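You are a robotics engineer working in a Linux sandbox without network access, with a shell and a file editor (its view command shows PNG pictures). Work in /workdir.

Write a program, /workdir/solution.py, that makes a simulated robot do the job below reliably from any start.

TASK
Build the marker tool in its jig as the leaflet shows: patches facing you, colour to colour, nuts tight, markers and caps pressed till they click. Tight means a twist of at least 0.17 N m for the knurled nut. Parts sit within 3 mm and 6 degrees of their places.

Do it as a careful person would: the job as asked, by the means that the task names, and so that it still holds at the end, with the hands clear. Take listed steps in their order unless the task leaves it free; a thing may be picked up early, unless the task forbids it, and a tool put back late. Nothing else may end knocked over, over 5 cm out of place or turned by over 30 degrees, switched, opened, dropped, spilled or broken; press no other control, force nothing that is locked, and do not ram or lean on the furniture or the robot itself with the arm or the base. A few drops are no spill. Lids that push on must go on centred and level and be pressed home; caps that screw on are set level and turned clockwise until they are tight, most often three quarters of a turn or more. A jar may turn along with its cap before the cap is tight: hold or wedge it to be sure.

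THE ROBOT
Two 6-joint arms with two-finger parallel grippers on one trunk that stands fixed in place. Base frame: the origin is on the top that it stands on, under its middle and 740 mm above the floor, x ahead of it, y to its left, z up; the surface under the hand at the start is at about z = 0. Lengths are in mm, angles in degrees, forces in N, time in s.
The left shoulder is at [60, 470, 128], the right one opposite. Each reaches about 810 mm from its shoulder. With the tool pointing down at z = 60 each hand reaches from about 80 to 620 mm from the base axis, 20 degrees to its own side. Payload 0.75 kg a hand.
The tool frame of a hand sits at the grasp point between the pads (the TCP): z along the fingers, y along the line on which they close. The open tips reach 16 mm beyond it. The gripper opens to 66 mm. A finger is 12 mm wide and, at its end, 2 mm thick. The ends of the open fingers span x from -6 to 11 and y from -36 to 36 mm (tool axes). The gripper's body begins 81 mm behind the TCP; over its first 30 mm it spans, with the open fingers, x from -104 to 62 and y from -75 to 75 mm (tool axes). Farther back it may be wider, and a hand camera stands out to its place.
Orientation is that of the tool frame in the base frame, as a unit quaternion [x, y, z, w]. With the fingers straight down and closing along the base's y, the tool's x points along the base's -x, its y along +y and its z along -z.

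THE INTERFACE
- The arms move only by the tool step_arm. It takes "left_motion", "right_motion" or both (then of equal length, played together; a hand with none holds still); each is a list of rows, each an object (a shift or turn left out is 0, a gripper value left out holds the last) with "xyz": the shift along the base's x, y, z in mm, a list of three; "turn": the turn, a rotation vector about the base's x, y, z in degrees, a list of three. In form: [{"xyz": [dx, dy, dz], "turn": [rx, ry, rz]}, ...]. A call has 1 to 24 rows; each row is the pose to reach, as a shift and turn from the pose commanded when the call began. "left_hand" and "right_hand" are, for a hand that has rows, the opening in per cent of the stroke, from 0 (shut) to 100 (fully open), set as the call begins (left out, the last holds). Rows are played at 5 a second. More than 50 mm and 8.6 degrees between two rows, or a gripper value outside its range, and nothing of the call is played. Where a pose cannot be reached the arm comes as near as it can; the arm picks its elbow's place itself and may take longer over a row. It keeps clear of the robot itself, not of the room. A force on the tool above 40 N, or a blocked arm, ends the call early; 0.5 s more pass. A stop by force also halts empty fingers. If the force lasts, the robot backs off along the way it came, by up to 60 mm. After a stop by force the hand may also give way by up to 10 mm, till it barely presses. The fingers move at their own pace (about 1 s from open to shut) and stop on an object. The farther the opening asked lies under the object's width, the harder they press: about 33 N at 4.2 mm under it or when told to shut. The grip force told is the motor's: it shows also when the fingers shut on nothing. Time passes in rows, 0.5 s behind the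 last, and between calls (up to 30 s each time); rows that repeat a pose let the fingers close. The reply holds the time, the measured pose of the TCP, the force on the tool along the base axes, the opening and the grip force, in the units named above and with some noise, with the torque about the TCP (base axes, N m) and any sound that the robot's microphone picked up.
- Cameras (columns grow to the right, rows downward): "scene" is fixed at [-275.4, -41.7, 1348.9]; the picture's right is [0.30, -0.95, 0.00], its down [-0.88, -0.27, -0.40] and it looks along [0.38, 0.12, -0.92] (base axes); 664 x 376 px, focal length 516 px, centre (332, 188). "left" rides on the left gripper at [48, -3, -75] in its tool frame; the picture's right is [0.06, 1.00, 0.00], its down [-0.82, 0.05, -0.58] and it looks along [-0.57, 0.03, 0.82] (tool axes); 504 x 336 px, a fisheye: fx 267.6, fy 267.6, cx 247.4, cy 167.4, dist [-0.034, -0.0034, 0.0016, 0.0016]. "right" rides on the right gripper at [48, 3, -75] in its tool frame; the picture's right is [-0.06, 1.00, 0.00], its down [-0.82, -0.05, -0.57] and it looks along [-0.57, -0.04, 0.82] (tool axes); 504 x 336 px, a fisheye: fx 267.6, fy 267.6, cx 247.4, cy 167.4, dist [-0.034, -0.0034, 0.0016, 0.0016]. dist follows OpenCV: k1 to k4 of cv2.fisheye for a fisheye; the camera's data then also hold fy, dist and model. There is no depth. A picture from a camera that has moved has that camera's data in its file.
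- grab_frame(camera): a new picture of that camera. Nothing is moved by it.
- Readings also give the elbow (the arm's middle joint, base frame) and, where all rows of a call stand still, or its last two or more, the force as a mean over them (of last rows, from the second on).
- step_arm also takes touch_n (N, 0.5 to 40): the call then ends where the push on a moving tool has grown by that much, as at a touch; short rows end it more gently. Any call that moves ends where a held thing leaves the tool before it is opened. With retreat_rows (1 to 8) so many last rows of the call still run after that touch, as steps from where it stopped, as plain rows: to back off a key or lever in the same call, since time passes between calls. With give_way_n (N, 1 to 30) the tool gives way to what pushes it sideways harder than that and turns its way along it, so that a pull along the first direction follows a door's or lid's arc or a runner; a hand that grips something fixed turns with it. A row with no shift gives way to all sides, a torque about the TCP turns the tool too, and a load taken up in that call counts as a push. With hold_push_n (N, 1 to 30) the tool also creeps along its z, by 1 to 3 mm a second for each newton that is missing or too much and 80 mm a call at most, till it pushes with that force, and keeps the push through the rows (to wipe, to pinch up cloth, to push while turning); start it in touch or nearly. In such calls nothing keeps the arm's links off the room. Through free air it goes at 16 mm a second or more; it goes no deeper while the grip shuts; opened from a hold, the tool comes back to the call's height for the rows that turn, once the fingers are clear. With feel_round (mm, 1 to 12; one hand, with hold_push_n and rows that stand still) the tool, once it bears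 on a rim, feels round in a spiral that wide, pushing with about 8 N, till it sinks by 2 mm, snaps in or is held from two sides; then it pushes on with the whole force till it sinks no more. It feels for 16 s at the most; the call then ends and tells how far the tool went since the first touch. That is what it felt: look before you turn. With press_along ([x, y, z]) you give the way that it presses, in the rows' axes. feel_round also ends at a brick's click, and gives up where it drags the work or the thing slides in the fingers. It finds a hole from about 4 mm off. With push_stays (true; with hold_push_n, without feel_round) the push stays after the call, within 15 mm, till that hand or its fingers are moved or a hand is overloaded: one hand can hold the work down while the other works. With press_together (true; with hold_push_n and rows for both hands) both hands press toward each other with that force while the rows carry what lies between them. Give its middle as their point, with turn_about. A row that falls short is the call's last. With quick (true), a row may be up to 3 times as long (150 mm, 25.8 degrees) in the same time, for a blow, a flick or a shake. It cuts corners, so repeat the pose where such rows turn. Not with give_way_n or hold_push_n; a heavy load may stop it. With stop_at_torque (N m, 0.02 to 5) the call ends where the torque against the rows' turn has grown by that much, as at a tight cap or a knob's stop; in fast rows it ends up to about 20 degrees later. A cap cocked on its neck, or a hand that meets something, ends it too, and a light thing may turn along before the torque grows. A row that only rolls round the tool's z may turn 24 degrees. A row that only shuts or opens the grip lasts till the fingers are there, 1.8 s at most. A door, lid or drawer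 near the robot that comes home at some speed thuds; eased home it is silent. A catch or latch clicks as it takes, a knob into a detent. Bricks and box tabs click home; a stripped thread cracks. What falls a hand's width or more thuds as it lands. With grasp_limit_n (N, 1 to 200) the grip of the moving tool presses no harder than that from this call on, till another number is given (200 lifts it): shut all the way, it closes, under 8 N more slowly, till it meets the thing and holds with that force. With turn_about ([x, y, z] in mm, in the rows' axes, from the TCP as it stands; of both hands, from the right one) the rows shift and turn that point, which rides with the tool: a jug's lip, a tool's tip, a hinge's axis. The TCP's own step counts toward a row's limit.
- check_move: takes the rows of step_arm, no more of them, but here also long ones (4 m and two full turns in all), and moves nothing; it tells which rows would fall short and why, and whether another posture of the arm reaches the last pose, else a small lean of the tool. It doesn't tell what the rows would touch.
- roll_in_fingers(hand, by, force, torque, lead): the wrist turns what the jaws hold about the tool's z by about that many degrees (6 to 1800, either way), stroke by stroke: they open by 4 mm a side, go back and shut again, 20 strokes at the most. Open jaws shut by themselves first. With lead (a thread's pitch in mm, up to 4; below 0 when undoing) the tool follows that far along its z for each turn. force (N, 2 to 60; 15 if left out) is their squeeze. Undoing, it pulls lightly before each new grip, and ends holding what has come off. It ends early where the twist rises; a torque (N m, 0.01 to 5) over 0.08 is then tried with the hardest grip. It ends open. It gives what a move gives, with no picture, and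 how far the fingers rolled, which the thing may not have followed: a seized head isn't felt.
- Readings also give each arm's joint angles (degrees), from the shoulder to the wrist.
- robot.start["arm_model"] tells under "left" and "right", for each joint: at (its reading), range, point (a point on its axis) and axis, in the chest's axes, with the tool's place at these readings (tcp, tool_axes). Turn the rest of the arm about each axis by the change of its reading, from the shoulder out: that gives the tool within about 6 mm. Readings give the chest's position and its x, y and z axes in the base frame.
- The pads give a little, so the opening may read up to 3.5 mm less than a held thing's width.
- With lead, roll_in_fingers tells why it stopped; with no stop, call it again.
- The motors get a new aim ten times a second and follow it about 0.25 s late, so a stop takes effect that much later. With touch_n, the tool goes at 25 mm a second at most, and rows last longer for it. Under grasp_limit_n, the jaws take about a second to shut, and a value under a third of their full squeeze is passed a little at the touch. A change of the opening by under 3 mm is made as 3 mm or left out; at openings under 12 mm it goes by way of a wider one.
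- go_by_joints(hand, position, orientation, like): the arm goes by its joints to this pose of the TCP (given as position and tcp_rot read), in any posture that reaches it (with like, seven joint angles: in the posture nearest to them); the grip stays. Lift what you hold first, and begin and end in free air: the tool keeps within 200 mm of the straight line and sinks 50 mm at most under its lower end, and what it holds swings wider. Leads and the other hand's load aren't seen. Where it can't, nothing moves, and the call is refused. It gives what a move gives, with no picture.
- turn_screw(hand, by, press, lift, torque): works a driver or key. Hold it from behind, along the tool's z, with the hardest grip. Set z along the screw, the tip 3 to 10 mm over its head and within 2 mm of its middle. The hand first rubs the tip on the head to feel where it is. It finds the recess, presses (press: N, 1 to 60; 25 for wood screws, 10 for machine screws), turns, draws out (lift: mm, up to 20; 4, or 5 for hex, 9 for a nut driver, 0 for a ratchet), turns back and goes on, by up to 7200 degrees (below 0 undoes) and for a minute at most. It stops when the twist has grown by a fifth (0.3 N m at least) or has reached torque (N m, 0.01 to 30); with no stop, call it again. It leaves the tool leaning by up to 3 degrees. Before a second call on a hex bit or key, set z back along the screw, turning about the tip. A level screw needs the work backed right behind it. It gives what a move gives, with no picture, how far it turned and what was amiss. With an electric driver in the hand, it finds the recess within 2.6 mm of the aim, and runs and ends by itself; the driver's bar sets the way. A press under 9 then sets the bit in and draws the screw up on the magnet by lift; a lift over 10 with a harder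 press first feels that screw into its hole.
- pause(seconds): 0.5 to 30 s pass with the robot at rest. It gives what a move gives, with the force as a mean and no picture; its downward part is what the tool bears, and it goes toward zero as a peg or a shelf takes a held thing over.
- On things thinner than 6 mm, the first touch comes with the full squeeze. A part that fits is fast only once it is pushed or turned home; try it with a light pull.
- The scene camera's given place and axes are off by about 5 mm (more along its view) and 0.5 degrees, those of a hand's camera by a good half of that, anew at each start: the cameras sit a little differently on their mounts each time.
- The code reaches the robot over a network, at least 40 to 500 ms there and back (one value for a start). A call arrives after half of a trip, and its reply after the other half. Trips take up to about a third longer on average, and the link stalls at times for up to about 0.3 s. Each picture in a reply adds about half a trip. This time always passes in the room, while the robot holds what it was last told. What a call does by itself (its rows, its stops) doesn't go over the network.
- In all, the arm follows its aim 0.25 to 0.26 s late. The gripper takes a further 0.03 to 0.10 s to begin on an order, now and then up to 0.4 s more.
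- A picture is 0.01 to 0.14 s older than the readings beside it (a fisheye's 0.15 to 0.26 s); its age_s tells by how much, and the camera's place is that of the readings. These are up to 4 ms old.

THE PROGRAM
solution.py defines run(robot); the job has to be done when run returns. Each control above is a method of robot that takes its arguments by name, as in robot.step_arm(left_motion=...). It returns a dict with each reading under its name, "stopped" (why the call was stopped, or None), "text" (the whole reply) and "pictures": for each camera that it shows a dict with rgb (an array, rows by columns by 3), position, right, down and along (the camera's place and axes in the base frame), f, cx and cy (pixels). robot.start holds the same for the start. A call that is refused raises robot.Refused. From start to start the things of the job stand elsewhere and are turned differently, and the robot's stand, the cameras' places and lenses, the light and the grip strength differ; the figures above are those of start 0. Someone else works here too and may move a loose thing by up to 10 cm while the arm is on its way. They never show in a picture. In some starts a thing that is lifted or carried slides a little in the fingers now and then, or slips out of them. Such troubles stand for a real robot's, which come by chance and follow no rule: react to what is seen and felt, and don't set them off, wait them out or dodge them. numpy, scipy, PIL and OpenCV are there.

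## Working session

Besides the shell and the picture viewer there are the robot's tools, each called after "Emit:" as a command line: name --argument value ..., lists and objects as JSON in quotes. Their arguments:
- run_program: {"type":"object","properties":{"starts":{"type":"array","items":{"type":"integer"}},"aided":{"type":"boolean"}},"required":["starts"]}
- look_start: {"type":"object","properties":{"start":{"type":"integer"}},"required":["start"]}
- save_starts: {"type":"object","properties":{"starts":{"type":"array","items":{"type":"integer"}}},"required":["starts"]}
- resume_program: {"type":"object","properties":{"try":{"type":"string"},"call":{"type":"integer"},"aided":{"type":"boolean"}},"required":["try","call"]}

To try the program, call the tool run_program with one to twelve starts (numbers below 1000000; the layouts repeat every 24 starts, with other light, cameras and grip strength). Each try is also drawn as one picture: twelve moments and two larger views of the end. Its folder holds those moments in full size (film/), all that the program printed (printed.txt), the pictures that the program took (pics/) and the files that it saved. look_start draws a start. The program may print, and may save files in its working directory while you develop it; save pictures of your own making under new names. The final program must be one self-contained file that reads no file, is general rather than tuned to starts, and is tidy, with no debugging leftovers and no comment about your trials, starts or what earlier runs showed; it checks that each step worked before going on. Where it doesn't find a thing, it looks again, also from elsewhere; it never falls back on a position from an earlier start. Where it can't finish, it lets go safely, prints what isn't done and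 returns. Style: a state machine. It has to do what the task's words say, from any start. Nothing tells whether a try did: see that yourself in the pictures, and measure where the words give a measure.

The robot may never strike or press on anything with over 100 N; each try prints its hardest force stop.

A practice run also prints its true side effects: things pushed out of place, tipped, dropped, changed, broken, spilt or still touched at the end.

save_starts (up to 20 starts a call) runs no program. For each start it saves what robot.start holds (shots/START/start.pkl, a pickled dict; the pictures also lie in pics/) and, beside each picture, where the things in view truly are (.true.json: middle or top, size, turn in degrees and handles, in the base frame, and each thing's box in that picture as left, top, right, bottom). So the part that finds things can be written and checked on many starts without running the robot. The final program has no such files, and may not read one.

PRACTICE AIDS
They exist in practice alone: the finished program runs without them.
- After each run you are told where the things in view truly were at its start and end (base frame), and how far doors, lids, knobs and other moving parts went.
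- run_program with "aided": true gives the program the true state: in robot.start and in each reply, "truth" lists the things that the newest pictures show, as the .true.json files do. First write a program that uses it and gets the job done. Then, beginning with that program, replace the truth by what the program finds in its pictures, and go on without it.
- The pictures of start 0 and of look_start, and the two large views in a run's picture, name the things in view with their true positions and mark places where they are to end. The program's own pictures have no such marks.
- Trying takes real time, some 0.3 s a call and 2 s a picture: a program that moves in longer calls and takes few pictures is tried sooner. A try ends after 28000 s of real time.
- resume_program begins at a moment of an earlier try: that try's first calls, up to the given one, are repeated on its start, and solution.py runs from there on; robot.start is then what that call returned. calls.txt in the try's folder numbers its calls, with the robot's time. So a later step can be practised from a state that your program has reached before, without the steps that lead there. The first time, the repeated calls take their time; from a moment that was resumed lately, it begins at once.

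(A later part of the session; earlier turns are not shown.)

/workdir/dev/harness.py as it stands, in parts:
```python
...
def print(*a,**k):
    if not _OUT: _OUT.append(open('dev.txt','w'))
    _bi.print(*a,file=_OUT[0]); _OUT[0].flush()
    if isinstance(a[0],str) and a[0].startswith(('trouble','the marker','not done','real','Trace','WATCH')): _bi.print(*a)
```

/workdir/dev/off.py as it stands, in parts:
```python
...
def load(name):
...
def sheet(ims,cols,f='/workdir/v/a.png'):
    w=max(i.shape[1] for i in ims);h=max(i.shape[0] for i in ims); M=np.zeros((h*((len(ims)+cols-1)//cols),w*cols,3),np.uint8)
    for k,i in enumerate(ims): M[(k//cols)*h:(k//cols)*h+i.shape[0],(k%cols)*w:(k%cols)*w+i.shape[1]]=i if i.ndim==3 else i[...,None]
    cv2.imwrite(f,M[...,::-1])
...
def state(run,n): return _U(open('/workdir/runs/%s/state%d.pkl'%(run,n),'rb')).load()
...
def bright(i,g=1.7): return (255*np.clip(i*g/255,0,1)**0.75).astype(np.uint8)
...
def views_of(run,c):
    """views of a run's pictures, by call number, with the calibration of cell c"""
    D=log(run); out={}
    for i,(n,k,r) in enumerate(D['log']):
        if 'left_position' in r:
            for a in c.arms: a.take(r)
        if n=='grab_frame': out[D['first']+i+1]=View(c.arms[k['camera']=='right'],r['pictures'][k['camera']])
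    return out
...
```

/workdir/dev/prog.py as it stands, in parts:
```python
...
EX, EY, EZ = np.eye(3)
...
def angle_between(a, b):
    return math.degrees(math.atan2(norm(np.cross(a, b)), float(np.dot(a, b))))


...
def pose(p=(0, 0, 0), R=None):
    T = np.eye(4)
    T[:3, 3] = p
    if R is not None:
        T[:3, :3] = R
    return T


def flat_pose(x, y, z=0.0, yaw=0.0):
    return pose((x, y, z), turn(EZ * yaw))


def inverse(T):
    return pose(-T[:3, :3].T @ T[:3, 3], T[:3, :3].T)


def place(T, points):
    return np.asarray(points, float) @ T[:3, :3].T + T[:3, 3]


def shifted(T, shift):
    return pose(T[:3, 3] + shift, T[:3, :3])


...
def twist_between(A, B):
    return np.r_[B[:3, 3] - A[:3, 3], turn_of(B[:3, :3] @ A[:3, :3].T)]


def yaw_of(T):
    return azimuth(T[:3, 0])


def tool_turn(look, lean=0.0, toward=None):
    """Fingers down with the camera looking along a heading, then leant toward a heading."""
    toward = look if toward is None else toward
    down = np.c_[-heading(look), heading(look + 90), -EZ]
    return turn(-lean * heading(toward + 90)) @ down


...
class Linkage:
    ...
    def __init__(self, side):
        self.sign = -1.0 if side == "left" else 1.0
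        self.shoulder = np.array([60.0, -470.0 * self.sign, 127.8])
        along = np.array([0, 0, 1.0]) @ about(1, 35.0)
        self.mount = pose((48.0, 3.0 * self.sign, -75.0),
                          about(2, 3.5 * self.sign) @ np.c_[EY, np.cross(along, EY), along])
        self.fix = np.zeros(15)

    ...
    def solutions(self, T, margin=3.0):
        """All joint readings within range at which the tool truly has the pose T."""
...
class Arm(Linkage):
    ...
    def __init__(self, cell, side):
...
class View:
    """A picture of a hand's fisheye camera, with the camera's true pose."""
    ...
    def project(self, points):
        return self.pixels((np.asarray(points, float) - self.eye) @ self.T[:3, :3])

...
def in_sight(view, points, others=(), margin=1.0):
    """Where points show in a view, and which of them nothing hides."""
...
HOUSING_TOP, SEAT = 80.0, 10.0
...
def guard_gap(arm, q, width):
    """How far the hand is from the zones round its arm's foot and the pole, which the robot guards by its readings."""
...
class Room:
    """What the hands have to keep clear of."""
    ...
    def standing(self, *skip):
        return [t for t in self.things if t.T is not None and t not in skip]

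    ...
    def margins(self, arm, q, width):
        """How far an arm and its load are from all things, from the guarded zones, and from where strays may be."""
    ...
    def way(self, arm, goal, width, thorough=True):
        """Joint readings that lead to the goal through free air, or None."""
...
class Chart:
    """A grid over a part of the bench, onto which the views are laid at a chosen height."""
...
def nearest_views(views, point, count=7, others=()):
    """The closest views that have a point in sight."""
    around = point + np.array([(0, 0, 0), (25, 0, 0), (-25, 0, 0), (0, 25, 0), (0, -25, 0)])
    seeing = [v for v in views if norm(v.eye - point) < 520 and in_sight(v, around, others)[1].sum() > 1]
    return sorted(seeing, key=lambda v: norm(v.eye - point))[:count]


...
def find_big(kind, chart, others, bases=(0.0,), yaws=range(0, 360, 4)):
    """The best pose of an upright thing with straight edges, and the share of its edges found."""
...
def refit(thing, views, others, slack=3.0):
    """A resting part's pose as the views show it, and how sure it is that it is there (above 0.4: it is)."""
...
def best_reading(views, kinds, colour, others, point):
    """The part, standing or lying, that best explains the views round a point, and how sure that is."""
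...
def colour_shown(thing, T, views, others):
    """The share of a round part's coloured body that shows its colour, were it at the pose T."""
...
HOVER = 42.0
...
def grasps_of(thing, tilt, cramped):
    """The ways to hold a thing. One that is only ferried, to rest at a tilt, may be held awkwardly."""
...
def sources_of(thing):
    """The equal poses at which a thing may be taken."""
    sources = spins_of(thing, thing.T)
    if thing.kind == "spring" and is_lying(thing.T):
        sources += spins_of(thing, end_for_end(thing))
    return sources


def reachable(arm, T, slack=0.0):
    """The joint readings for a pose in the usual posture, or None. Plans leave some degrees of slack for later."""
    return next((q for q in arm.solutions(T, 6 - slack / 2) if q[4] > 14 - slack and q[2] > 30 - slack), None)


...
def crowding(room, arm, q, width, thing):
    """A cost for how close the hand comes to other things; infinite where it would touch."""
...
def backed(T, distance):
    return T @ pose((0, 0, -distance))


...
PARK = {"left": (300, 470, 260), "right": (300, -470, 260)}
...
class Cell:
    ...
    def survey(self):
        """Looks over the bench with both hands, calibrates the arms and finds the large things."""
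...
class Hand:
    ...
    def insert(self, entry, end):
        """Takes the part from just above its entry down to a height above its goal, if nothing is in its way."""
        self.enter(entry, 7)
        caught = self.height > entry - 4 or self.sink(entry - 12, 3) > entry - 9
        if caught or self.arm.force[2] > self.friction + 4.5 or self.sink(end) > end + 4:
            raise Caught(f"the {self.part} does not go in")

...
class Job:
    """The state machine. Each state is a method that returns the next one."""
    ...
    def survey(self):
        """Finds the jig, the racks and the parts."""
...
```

View /workdir/v/a.png

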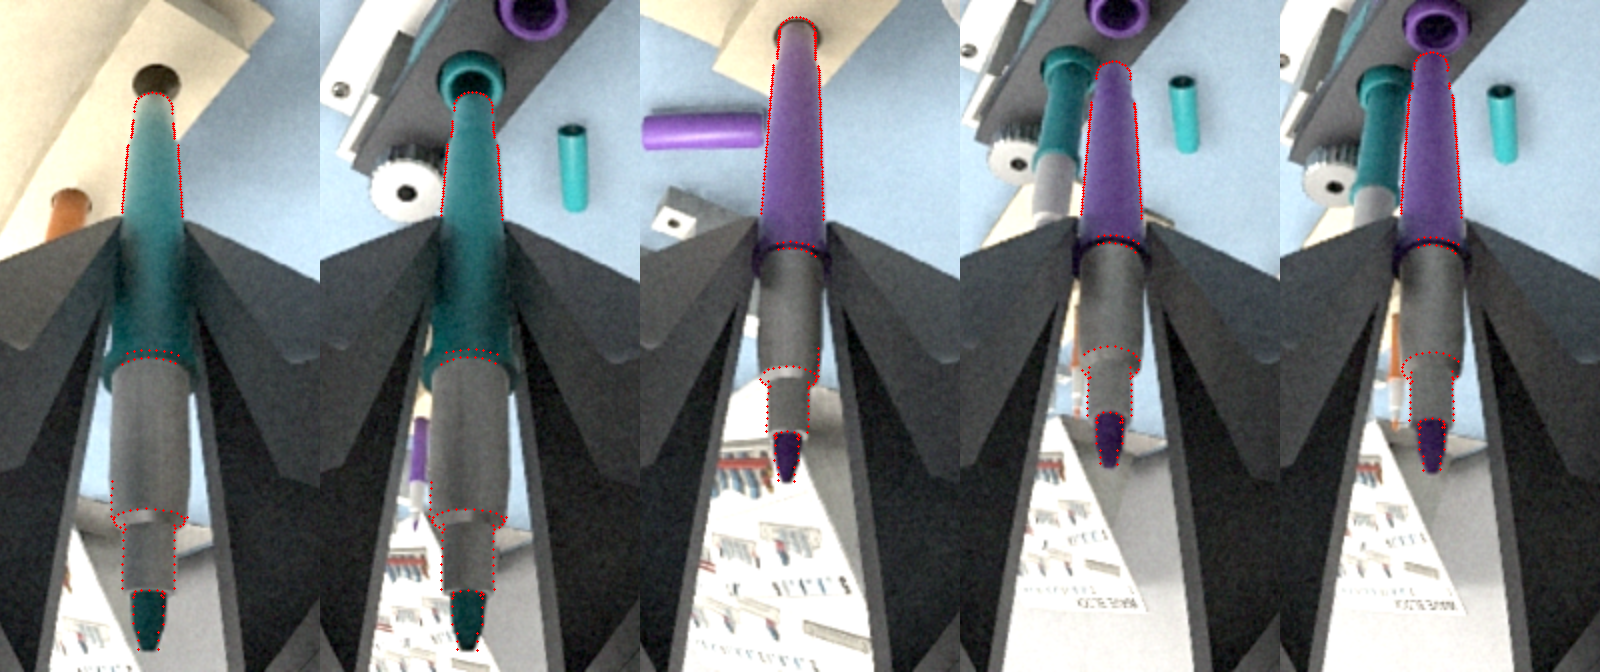

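```bash
cd /workdir; python3 - <<'EOF'
import cv2,glob,numpy as np,json
fs=sorted(glob.glob('/workdir/runs/072_start340/pics/*.png'),key=lambda f:int(f.split('/')[-1].split('_')[0]))
rows=[(f,json.load(open(f[:-4]+'.json'))) for f in fs]
k=[i for i,(f,d) in enumerate(rows) if 'left' in f and d['position'][1]<-0 and int(f.split('/')[-1].split('_')[0])>400]
first=k[0]; ims=[]
for f,d in rows[first:first+20]:
    print(f.split('/')[-1],d['position'],d['along'])
    i=cv2.imread(f); i=(255*np.clip(i*1.4/255,0,1)**0.75).astype(np.uint8); i=cv2.resize(i,None,fx=.75,fy=.75,interpolation=cv2.INTER_AREA); cv2.putText(i,f.split('/')[-1],(5,15),0,0.5,(0,255,255),1); ims.append(i)
cv2.imwrite('/workdir/v/b.png',np.vstack([np.hstack(ims[k:k+4]) for k in(0,4,8,12,16)]))
EOF
cat > /tmp/rec.py <<'EOF'
import sys,re,time,json; sys.path.insert(0,'/workdir/dev')
from off import *
from PIL import Image
def rebuild(run):
    job=state('071_start305',100); cell=job.cell
    for a in cell.arms: a.fix[:]=0; a.reading_bias=[]; a.cast=np.zeros(2,np.float32); a.load=None
    fs=sorted(glob.glob(f'/workdir/runs/{run}/pics/*.png'),key=lambda f:int(f.split('/')[-1].split('_')[0]))
    fs=[f for f in fs if 'scene' not in f and not f.split('/')[-1].startswith('000')]
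    def view(f):
        arm=cell.arms['right' in f.split('/')[-1]]; d=json.load(open(f[:-4]+'.json')); d['rgb']=np.array(Image.open(f).convert('RGB'))
        u,_,vt=np.linalg.svd(np.c_[d['right'],d['down'],d['along']]); told=pose(d['position'],u@vt)@inverse(arm.mount)
        keep=arm.fix.copy(); arm.fix[:]=0; arm.q=arm.solutions(told,0)[0]; arm.fix[:]=keep; arm.read=told; arm.width=66
        return View(arm,d)
    last=max(i for i,f in enumerate(fs[:22]) if 'right' in f.split('/')[-1])
    views=[view(f) for f in fs[:last+1]]
    job=Job.__new__(Job); cell.room=room=Room(); cell.look_over=lambda:views; cell.loaded=False
    prog.Cell,keep=(lambda r:cell),prog.Cell; job.__init__(None); prog.Cell=keep
    job.survey()
    return job,view,fs
if __name__=='__main__':
    job,view,fs=rebuild('072_start350'); cell=job.cell; room=job.room; arm=cell.left; print(arm.fix); print([s.part.T[:3,3] for s in job.steps[1:4] if s.part.T is not None])
    part=job.steps[1].part
    for s in job.steps[1:4]: s.part.T=None
    part.T=flat_pose(121,363,0)
    vs=[view(f) for f in fs[-2:]]; found,sure=best_reading(vs,('spring',),None,room.standing(part),np.r_[121,363,0.]); print(found.T[:3,3],sure); part.T=found.T
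    for g in grasps_of(part,0,True):
        res=[]
        for T in sources_of(part):
            tool=T@inverse(g.hold)
            qs=[reachable(arm,at) for at in (tool,backed(tool,HOVER),shifted(tool,40*EZ))]
            if all(q is not None for q in qs): res.append((round(min(guard_gap(arm,q,27.4) for q in qs),1),round(yaw_of(T)),round(crowding(room,arm,qs[0],27.4,part),1)))
        if res and max(res)[0]>-5: print(round(angle_between(g.hold[:3,2],-EZ)),round(g.cost,1),len(res),max(res))
EOF
timeout 150 python3 /tmp/rec.py
```

```text
626_left.png [226.2, -19.0, 180.2] [0.3108, -0.7029, -0.6399]
628_left.png [230.3, -22.4, 158.8] [0.3058, -0.7043, -0.6406]
636_left.png [232.1, -24.5, 189.7] [0.3046, -0.7071, -0.638]
639_left.png [185.3, 194.7, 248.1] [0.3691, -0.6685, -0.6457]
641_left.png [186.8, 195.6, 236.6] [0.3738, -0.6671, -0.6444]
660_left.png [180.8, 205.0, 233.9] [0.3726, -0.6752, -0.6366]
663_left.png [143.7, -115.3, 108.4] [0.8111, -0.5848, -0.0006]
670_right.png [168.4, -143.2, 204.6] [0.5399, -0.3335, -0.7728]
672_right.png [162.0, -231.9, 203.7] [0.5856, 0.2577, -0.7684]
674_right.png [223.9, -287.0, 203.5] [0.1759, 0.6237, -0.7616]
676_right.png [311.4, -268.1, 203.2] [-0.4053, 0.511, -0.758]
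680_left.png [143.3, -118.1, 106.8] [0.8115, -0.5844, 0.0006]
686_right.png [168.7, -142.4, 206.0] [0.5401, -0.3322, -0.7733]
688_right.png [161.7, -230.4, 204.0] [0.5843, 0.2539, -0.7708]
690_right.png [224.1, -285.5, 203.3] [0.177, 0.6247, -0.7605]
692_right.png [311.3, -268.4, 203.4] [-0.4057, 0.5087, -0.7594]
697_left.png [234.7, 453.4, 256.5] [-0.4296, 0.4787, -0.7657]
699_left.png [376.1, 458.0, 258.4] [0.5042, 0.4054, -0.7625]
701_left.png [438.5, 529.2, 260.3] [0.1187, -0.6341, -0.7641]
703_left.png [266.8, 394.8, 283.6] [0.3856, 0.093, -0.918]
613 450 [16 15 18 16 24 14  8 17 45 50 13 43 27 34 14  5 17 20 21 33] [0.05 0.09 0.07 0.02 0.02 0.02]
951 744 [34 31 42 28 29 38 24 42 65 67 26 70 36 41 25 16 24 28 28 50] [0.09 0.1  0.13 0.03 0.02 0.03]
[]
[ 0.89  0.43 -0.69 -3.45 -0.14  1.36  1.85 -0.69 -0.11 -0.14  0.04 -0.   -1.03 -0.08 -2.63]
[array([475., 421.,   0.]), array([115., 284.,   0.]), array([123., 367.,   0.])]
[123. 366.   0.] 0.743446928930189
115 27.3 8 (np.float64(-1.6), 0, inf)
110 25.0 14 (np.float64(-1.2), 0, inf)
105 22.8 17 (np.float64(-1.0), 0, inf)
100 20.7 22 (np.float64(-0.8), 0, inf)
95 18.6 23 (np.float64(-0.7), 0, inf)
90 16.7 23 (np.float64(-0.7), -60, inf)
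85 14.9 22 (np.float64(-1.2), 0, inf)
80 13.2 20 (np.float64(-1.6), 0, inf)
75 11.6 20 (np.float64(-2.0), 0, inf)
70 10.1 20 (np.float64(-2.5), 0, inf)
65 8.7 20 (np.float64(-3.1), 0, inf)
60 7.4 19 (np.float64(-3.9), 0, inf)
55 6.2 19 (np.float64(-4.4), -60, inf)
50 5.2 19 (np.float64(-4.7), -60, inf)
45 4.2 19 (np.float64(-4.9), -60, inf)
20 0.8 23 (np.float64(-4.9), -60, inf)
15 0.5 23 (np.float64(-4.7), -60, inf)
115 35.3 9 (np.float64(-0.9), 0, inf)
110 33.0 14 (np.float64(-0.6), 0, inf)
105 30.8 17 (np.float64(-0.6), 0, inf)
100 28.7 22 (np.float64(-0.6), 0, inf)
95 26.6 23 (np.float64(-0.6), 0, inf)
90 24.7 23 (np.float64(-0.7), -60, inf)
85 22.9 22 (np.float64(-1.4), 0, inf)
80 21.2 20 (np.float64(-1.9), 0, inf)
75 19.6 20 (np.float64(-2.4), 0, inf)
70 18.1 20 (np.float64(-3.1), 0, inf)
65 16.7 20 (np.float64(-3.9), 0, inf)
60 15.4 19 (np.float64(-4.6), 0, inf)
115 35.3 8 (np.float64(-2.4), 0, inf)
110 33.0 13 (np.float64(-1.8), 0, inf)
105 30.8 17 (np.float64(-1.4), 0, inf)
100 28.7 21 (np.float64(-1.1), 0, inf)
95 26.6 23 (np.float64(-0.8), 0, inf)
90 24.7 23 (np.float64(-0.7), -60, inf)
85 22.9 22 (np.float64(-1.0), 0, inf)
80 21.2 20 (np.float64(-1.3), 0, inf)
75 19.6 20 (np.float64(-1.5), 0, inf)
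70 18.1 20 (np.float64(-1.8), 0, inf)
65 16.7 20 (np.float64(-2.1), -60, inf)
60 15.4 19 (np.float64(-2.3), -60, inf)
55 14.2 19 (np.float64(-2.4), -60, inf)
50 13.2 19 (np.float64(-2.5), -60, inf)
45 12.2 19 (np.float64(-2.5), -60, inf)
40 11.3 19 (np.float64(-2.4), -60, inf)
35 10.5 19 (np.float64(-2.3), -60, inf)
30 9.9 19 (np.float64(-2.1), -60, inf)
25 9.3 20 (np.float64(-1.9), -60, inf)
20 8.8 23 (np.float64(-1.6), -60, inf)
15 8.5 23 (np.float64(-1.3), -60, inf)
```

View /workdir/v/b.png

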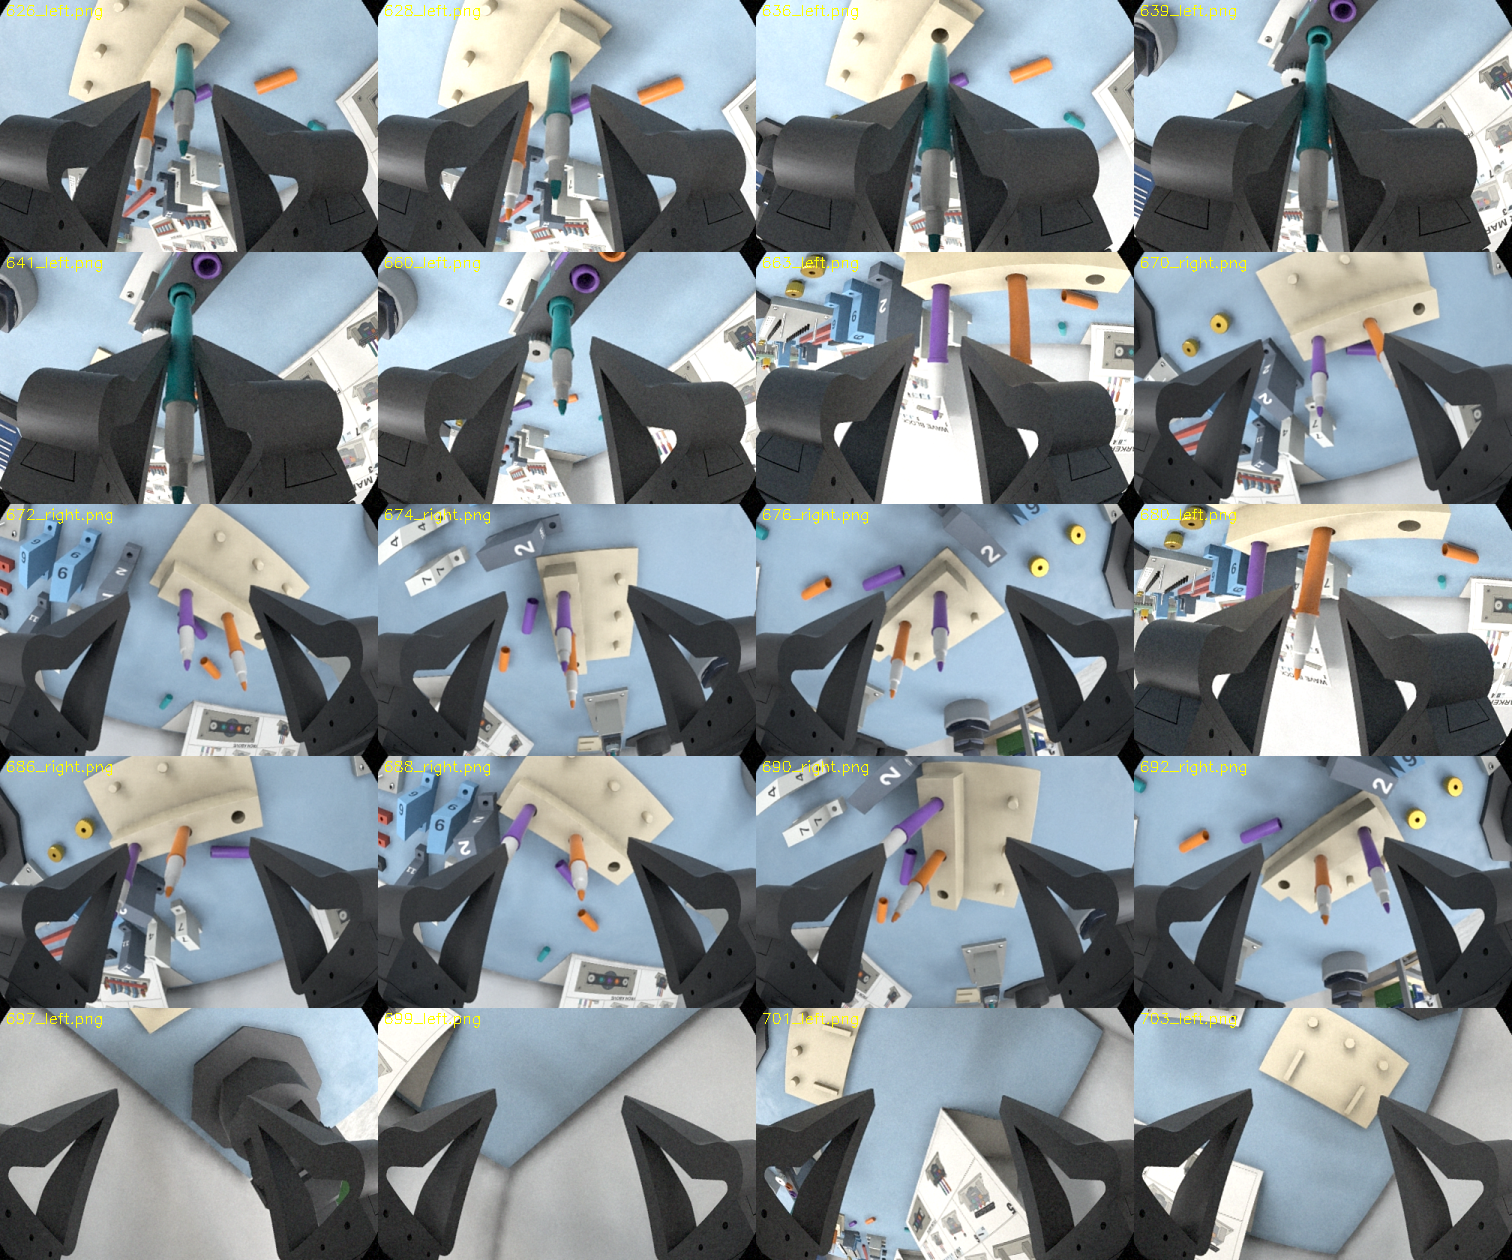

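```bash
cd /workdir; cat > /tmp/q4.py <<'EOF'
import sys; sys.path.insert(0,'/tmp')
from rec import *
job,view,fs=rebuild('072_start340'); cell=job.cell; room=job.room; arm=cell.left; print(arm.fix)
byn={int(f.split('/')[-1].split('_')[0]):f for f in fs}
rack=[t for t in room.things if t.kind=='marker rack'][0]; print(rack.T[:3,3],yaw_of(rack.T))
M={s.part.colour:s.part for s in job.steps if s.part.kind=='marker'}; print({k:m.T[:3,3] for k,m in M.items()})
for ns in ((670,672,674,676),(686,688,690,692)):
    vs=[view(byn[n]) for n in ns]; t=time.time(); x,y=M['purple'].T[:2,3]
    T,sh=find_big('marker rack',Chart(vs,(x-140,x+140,y-140,y+140),2.0),room.standing(rack,*M.values()),yaws=range(-170,-10,4)); print(T[:3,3],yaw_of(T),sh,time.time()-t,[place(T,(a,0,8.5)) for a in (-52,0,52)])
v=view(byn[663]); print('q663',v.q, v.tool[:3,3], angle_between(v.tool[:3,2],-EZ)); print(refit(M['purple'],[v],room.standing(M['purple']))[1]); print(v.project(place(M['purple'].T,[(0,0,30),(0,0,100)])))
for sl in (3,8):
    T,s=refit(M['purple'],[v],room.standing(M['purple']),sl); print(sl,twist_between(M['purple'].T,T),s)
goal=v.q.copy(); M['teal'].T=cell.jig.T@pose((30,0,66)); job.housing.T=cell.jig.T@pose(SEAT*EZ)
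for name,q0 in (('from 660',view(byn[660]).q),('from park',reachable(arm,pose(PARK['left'],tool_turn(0))))):
    arm.q=q0; way=room.way(arm,goal,31); print(name,[q.round() for q in way])
    for a,b in zip([q0]+way,way):
        for t in np.linspace(0,1,9)[1:]:
            q=a+(b-a)*t; print('   ',arm.tool(q)[:3,3].round(),room.margins(arm,q,31).round(1))
pickle.dump(arm.fix,open('/tmp/fix340.pkl','wb'))
EOF
timeout 150 python3 /tmp/q4.py; sed -n 672,690p runs/072_start340/calls.txt | tr '\n' ';'; grep -n "side effects\|pushed" -i runs/072_start340/printed.txt
```

```text
953 669 [41 23 45 52 36 16 27 39 55 46 26 25 39 50 33  6 16 17 40 37] [0.07 0.06 0.05 0.01 0.02 0.02]
1265 990 [52 31 60 57 59 38 39 58 90 60 39 65 59 72 36 15 26 26 52 56] [0.09 0.1  0.12 0.03 0.02 0.03]
[]
[-0.01  0.59 -0.14 -0.01 -0.19  4.77 -1.73  2.28  0.82 -0.24  0.02 -0.01  0.31  0.22  1.55]
[ 254.17 -139.86   -1.69] -94.95125726844508
{'teal': array([258.7 , -88.04,   6.73]), 'purple': array([ 249.73, -191.65,    6.88]), 'orange': array([ 254.21, -139.85,    6.81])}
[ 254.58 -138.99   -0.71] -94.94687643798032 0.635922498074906 0.7010328769683838 [array([259.07, -87.14,   7.53]), array([ 254.58, -138.94,    7.79]), array([ 250.1 , -190.75,    8.06])]
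[ 238.54 -183.21   -0.95] -99.56183379511933 0.5659750934486856 0.7549517154693604 [array([ 247.2 , -131.91,    7.41]), array([ 238.56, -183.19,    7.55]), array([ 229.92, -234.46,    7.69])]
q663 [ 87.62  44.66  60.71 -56.98  50.5   76.75] [ 216.08 -167.82  100.69] 54.730856625965515
0.8329320382331472
[[246.14  38.28]
 [238.96 170.95]]
3 [-0.98  1.13  3.97 -0.08  0.52 -0.  ] 0.8329320382331472
8 [-1.06  1.18  3.97 -0.07  0.53 -0.03] 0.8325363475922618
from 660 [array([ 77.,   2.,  86., -30.,  56.,  39.]), array([ 88.,  45.,  61., -57.,  50.,  77.])]
    [223. 130. 185.] [ 10.1   inf 123.8]
    [231. 113. 199.] [ 17.7   inf 136.3]
    [237.  97. 212.] [ 35.2   inf 149.9]
    [243.  80. 227.] [ 40.    inf 164.4]
    [247.  63. 243.] [ 40.  inf 180.]
    [250.  47. 259.] [ 40.    inf 196.6]
    [252.  30. 276.] [ 40.  inf 214.]
    [252.  14. 293.] [ 40.    inf 232.3]
    [254. -12. 276.] [ 40.  inf 215.]
    [254. -38. 256.] [ 40.    inf 195.6]
    [252. -63. 235.] [ 40.    inf 174.3]
    [248. -87. 212.] [ 38.1   inf 151. ]
    [ 243. -110.  186.] [ 31.1   inf 126. ]
    [ 235. -131.  159.] [21.6  inf 99.3]
    [ 226. -151.  131.] [ 5.5  inf 71. ]
    [ 216. -168.  101.] [ 4.9  inf 41. ]
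from park [array([ 88.,  37.,  61., -57.,  50.,  77.]), array([ 88.,  45.,  61., -57.,  50.,  77.])]
    [353. 439. 258.] [ 40.  229.9 196.7]
    [401. 386. 255.] [ 40.    inf 191.8]
    [436. 312. 251.] [ 40.    inf 186.4]
    [451. 222. 245.] [ 40.    inf 180.1]
    [439. 120. 236.] [ 40.    inf 172.5]
    [397.  15. 225.] [ 40.    inf 162.9]
    [322. -84. 210.] [ 40.    inf 149.8]
    [ 216. -166.  191.] [  6.9   inf 129.8]
    [ 216. -167.  179.] [  6.3   inf 118.7]
    [ 216. -167.  168.] [  5.8   inf 107.6]
    [ 216. -168.  157.] [ 5.4  inf 96.5]
    [ 216. -168.  146.] [ 5.2  inf 85.4]
    [ 216. -168.  134.] [ 5.   inf 74.3]
    [ 216. -168.  123.] [ 4.9  inf 63.2]
    [ 216. -168.  112.] [ 4.9  inf 52.1]
    [ 216. -168.  101.] [ 4.9  inf 41. ]
672 1343.5 s grab_frame;673 1347.8 s step_arm;674 1348.1 s grab_frame;675 1353.0 s step_arm;676 1353.3 s grab_frame;677 1360.5 s step_arm;678 1362.9 s step_arm;679 1363.3 s grab_frame;680 1368.9 s step_arm;681 1369.2 s grab_frame;682 1373.9 s step_arm;683 1374.2 s grab_frame;684 1378.3 s step_arm;685 1378.6 s grab_frame;686 1384.6 s step_arm;687 1386.8 s step_arm;688 1387.1 s grab_frame;689 1393.3 s step_arm;690 1395.1 s step_arm;
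```

```bash
cd /workdir; grep -h -B3 -A4 "marker is not where it was" runs/06*/dev.txt | cut -c1-140 | head -70; grep -l "marker is not where it was" runs/06*/printed.txt runs/07*/printed.txt
```

```text
[586 t=1053] teal marker
purple marker left  cost 10.3 lean 35 23.4 31.4
  pick purple marker [ 0.44 -1.07  1.12 -0.01  0.18  0.  ] 0.0
trouble: the purple marker is not where it was
[591 t=1063] purple marker
  found purple marker [ 381.62 -110.81   68.6 ]
[601 t=1083] purple marker
purple marker left  cost 11.5 lean 45 31.4 31.4
runs/060_start148/printed.txt
runs/064_start216/printed.txt
runs/065_start224/printed.txt
runs/068_start288/printed.txt
runs/072_start340/printed.txt
runs/072_start344/printed.txt
```

```bash
cd /workdir; grep -n "def colour_shown" -A16 src/*.py; grep -n "def in_sight" -A22 src/*.py; grep -n "def hides" -A14 src/*.py; cat > /tmp/q5.py <<'EOF'
import sys,re,time; sys.path.insert(0,'/workdir/dev')
from off import *
job=state('068_start288',586); cell=job.cell; room=job.room
V=views_of('068_start288',cell); n=min(k for k in V if k>586); v=V[n]
part=[s.part for s in job.steps if str(s.part)=='purple marker'][0]
print(n,v.width,part.T[:3,3]); T,s=refit(part,[v],room.standing(part)); print(s,colour_shown(part,T,[v],room.standing(part)),colour_shown(part,T,[v],[]))
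for o in room.standing(part):
    c=colour_shown(part,T,[v],[o])
    if c<0.5: print(o,o.middle,c)
sheet([bright(v.rgb)],1)
EOF
timeout 100 python3 /tmp/q5.py
```

```text
src/h_find.py:529:def colour_shown(thing, T, views, others):
src/h_find.py-530-    """The share of a round part's coloured body that shows its colour, were it at the pose T."""
src/h_find.py-531-    z0, z1, r = max(thing.shape.rounds[:, 2:], key=lambda step: step[1] - step[0])
src/h_find.py-532-    points, total, count = np.linspace(z0 + 4, z1 - 4, 12)[:, None] * EZ, 0.0, 0.2
src/h_find.py-533-    for view in nearest_views(views, place(T, points[-1]), 6, others):
src/h_find.py-534-        toward = unit(place(inverse(T), view.eye) - points[-1]) * (1, 1, 0)
src/h_find.py-535-        uv, seen = in_sight(view, place(T, points + 0.8 * r * unit(toward)), others, 3.0)
src/h_find.py-536-        total += toward @ toward * sample(evidence(view, thing.colour), uv[seen]).sum()
src/h_find.py-537-        count += toward @ toward * seen.sum()
src/h_find.py-538-    return total / count
src/e_fit.py:18:def in_sight(view, points, others=(), margin=1.0):
src/e_fit.py-19-    """Where points show in a view, and which of them nothing hides."""
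src/e_fit.py-20-    uv = view.project(points)
src/e_fit.py-21-    seen = sample(open_mask(view), uv, cv2.INTER_NEAREST) > 0
src/e_fit.py-22-    for other in others:
src/e_fit.py-23-        if seen.any() and lies_between(other, view.eye, points[seen]):
src/e_fit.py-24-            seen[seen] = ~other.hides(view.eye, points[seen], margin)
src/e_fit.py-25-    return uv, seen
src/e_fit.py-26-
src/e_fit.py-27-
src/e_fit.py-28-def lies_between(thing, eye, points):
src/e_fit.py-29-    reach, to = points - eye, thing.middle - eye
src/e_fit.py-30-    along = np.clip(reach @ to / (reach ** 2).sum(1), 0, 1)
src/e_fit.py-31-    return ((reach * along[:, None] - to) ** 2).sum(1).min() < (thing.shape.radius + 3) ** 2
src/e_fit.py-32-
src/e_fit.py-33-
src/e_fit.py-34-def edge_map(view):
src/e_fit.py-35-    """How strong an edge each pixel has, in units of the grain, as a vector of twice its direction."""
src/e_fit.py-36-    if "edges" not in view.cache:
src/e_fit.py-37-        rgb = view.rgb.astype(np.float32)
src/e_fit.py-38-        grey = rgb.mean(2, keepdims=True)
src/e_fit.py-39-        image = cv2.GaussianBlur(grey + 1.6 * (rgb - grey), (0, 0), 0.7)
src/e_fit.py-40-        gx, gy = cv2.Scharr(image, -1, 1, 0), cv2.Scharr(image, -1, 0, 1)
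src/d_shapes.py:63:    def hides(self, eye, points, margin=-0.3):
src/d_shapes.py-64-        """Whether the solid, grown by a margin, stands between an eye and each point."""
src/d_shapes.py-65-        hidden = np.zeros(len(points), bool)
src/d_shapes.py-66-        if self.clear:
src/d_shapes.py-67-            return hidden
src/d_shapes.py-68-        d = (points - eye + 1e-7)[:, None]
src/d_shapes.py-69-        if len(self.boxes):
src/d_shapes.py-70-            a, b = (self.boxes[..., 0] - margin - eye) / d, (self.boxes[..., 1] + margin - eye) / d
src/d_shapes.py-71-            first, last = np.minimum(a, b).max(-1), np.maximum(a, b).min(-1)
src/d_shapes.py-72-            hidden |= ((first < last) & (first < 1) & (last > 0)).any(1)
src/d_shapes.py-73-        if len(self.rounds):
src/d_shapes.py-74-            x, y, z0, z1, r = self.rounds.T
src/d_shapes.py-75-            ex, ey, dx, dy, dz = eye[0] - x, eye[1] - y, d[..., 0], d[..., 1], d[..., 2]
src/d_shapes.py-76-            dd = dx * dx + dy * dy
src/d_shapes.py-77-            mid = -(ex * dx + ey * dy) / dd
--
src/d_shapes.py:118:    def hides(self, eye, points, margin=1.0):
src/d_shapes.py-119-        back = inverse(self.T)
src/d_shapes.py-120-        return self.shape.hides(place(back, eye), place(back, points), margin)
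src/d_shapes.py-121-
src/d_shapes.py-122-
src/d_shapes.py-123-# The hand, in the tool's axes. A finger's sections: z, x from, x to, inner face, outer face.
src/d_shapes.py-124-FINGER = np.array([[16, -2.5, 9, 0, 2], [-30, -20, 21, 1.5, 22], [-55, -30, 30, 3, 24], [-80, -22, 22, 3, 24]])
src/d_shapes.py-125-HAND_BALLS = np.array([(x, y, -94, 19) for x in (-18, 12) for y in range(-60, 61, 20)]
src/d_shapes.py-126-                      + [(50, 0, -79, 14), (-86, 0, -108, 29), (-66, 0, -110, 29), (0, 0, -125, 34),
src/d_shapes.py-127-                         (0, -22, -160, 40), (0, 22, -160, 40), (0, 0, -200, 48)], float)
src/d_shapes.py-128-
src/d_shapes.py-129-
src/d_shapes.py-130-def finger_points(width, heights, across=(0, 0.5, 1)):
src/d_shapes.py-131-    """Points on both fingers' faces."""
src/d_shapes.py-132-    x0, x1, inner, outer = (np.interp(-np.asarray(heights), -FINGER[:, 0], FINGER[:, k]) for k in (1, 2, 3, 4))
589 23.5 [ 381.64 -110.79    7.6 ]
0.0 0.0 0.0
pole [  0.   0. 450.] 0.0
foot [ 60. 470.  75.] 0.0
foot [  60. -470.   75.] 0.0
housing [218.53 163.01  59.  ] 0.0
orange plunger [218.95 193.    82.5 ] 0.0
purple plunger [218.53 163.01  82.5 ] 0.0
teal plunger [218.12 133.01  82.5 ] 0.0
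plate [218.53 163.01  95.  ] 0.0
nut [219.45 229.01 108.  ] 0.0
nut [217.61  97.02 108.  ] 0.0
orange marker [388.78 -59.3   68.6 ] 0.0
teal marker [218.12 133.01 127.  ] 0.0
orange cap [150.36  13.62   8.45] 0.0
purple cap [120.4   99.39   8.06] 0.0
teal cap [ 57.7  -85.68   7.72] 0.0
jig [218.71 162.7   42.25] 0.0
other kit [ 392.22 -491.55  130.  ] 0.0
leaflet [612.4  158.58  94.67] 0.0
marker rack [359.08 -55.16  19.35] 0.0
plate rack [317.79 410.    10.73] 0.0
```

```bash
cd /workdir; grep -n "def nearest_views" -A12 src/*.py; grep -n "def open_mask" -A16 src/*.py; cat >> /tmp/q5.py <<'EOF'
print(len(nearest_views([v],place(T,[0,0,78.3]),6,[])))
pts=place(T,np.linspace(24,78,12)[:,None]*EZ); print(v.project(pts).round(),in_sight(v,pts)[1])
EOF
timeout 100 python3 /tmp/q5.py | tail -15
```

```text
src/h_find.py:70:def nearest_views(views, point, count=7, others=()):
src/h_find.py-71-    """The closest views that have a point in sight."""
src/h_find.py-72-    around = point + np.array([(0, 0, 0), (25, 0, 0), (-25, 0, 0), (0, 25, 0), (0, -25, 0)])
src/h_find.py-73-    seeing = [v for v in views if norm(v.eye - point) < 520 and in_sight(v, around, others)[1].sum() > 1]
src/h_find.py-74-    return sorted(seeing, key=lambda v: norm(v.eye - point))[:count]
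src/h_find.py-75-
src/h_find.py-76-
src/h_find.py-77-LEVELS = {"jig": (10, 84.5), "marker rack": (8.5, 40.5), "plate rack": (8,), "housing": (80,), "plate": (10,)}
src/h_find.py-78-
src/h_find.py-79-
src/h_find.py-80-def find_big(kind, chart, others, bases=(0.0,), yaws=range(0, 360, 4)):
src/h_find.py-81-    """The best pose of an upright thing with straight edges, and the share of its edges found."""
src/h_find.py-82-    shape, fits = SHAPES[kind], []
src/e_fit.py:5:def open_mask(view):
src/e_fit.py-6-    """The pixels that show neither the fingers nor the lens's rim."""
src/e_fit.py-7-    if "open" not in view.cache:
src/e_fit.py-8-        mask = view.lens_mask().astype(np.uint8)
src/e_fit.py-9-        back = inverse(view.arm.true_mount())
src/e_fit.py-10-        for finger in finger_points(view.width, np.linspace(16, -68, 20), (0, 0.5, 1)):
src/e_fit.py-11-            uv = view.pixels(place(back, finger))
src/e_fit.py-12-            for a in range(19):
src/e_fit.py-13-                cv2.fillConvexPoly(mask, cv2.convexHull(np.vstack([uv[a::20], uv[a + 1::20]]).astype(np.int32)), 0)
src/e_fit.py-14-        view.cache["open"] = cv2.erode(mask, np.ones((7, 7)), borderType=cv2.BORDER_CONSTANT, borderValue=0)
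src/e_fit.py-15-    return view.cache["open"]
src/e_fit.py-16-
src/e_fit.py-17-
src/e_fit.py-18-def in_sight(view, points, others=(), margin=1.0):
src/e_fit.py-19-    """Where points show in a view, and which of them nothing hides."""
src/e_fit.py-20-    uv = view.project(points)
src/e_fit.py-21-    seen = sample(open_mask(view), uv, cv2.INTER_NEAREST) > 0
marker rack [359.08 -55.16  19.35] 0.0
plate rack [317.79 410.    10.73] 0.0
0
[[250.  56.]
 [250.  62.]
 [250.  68.]
 [250.  75.]
 [249.  82.]
 [249.  89.]
 [249.  96.]
 [249. 104.]
 [248. 112.]
 [248. 120.]
 [248. 129.]
 [247. 138.]] [ True  True  True  True  True  True  True  True  True  True  True  True]
```

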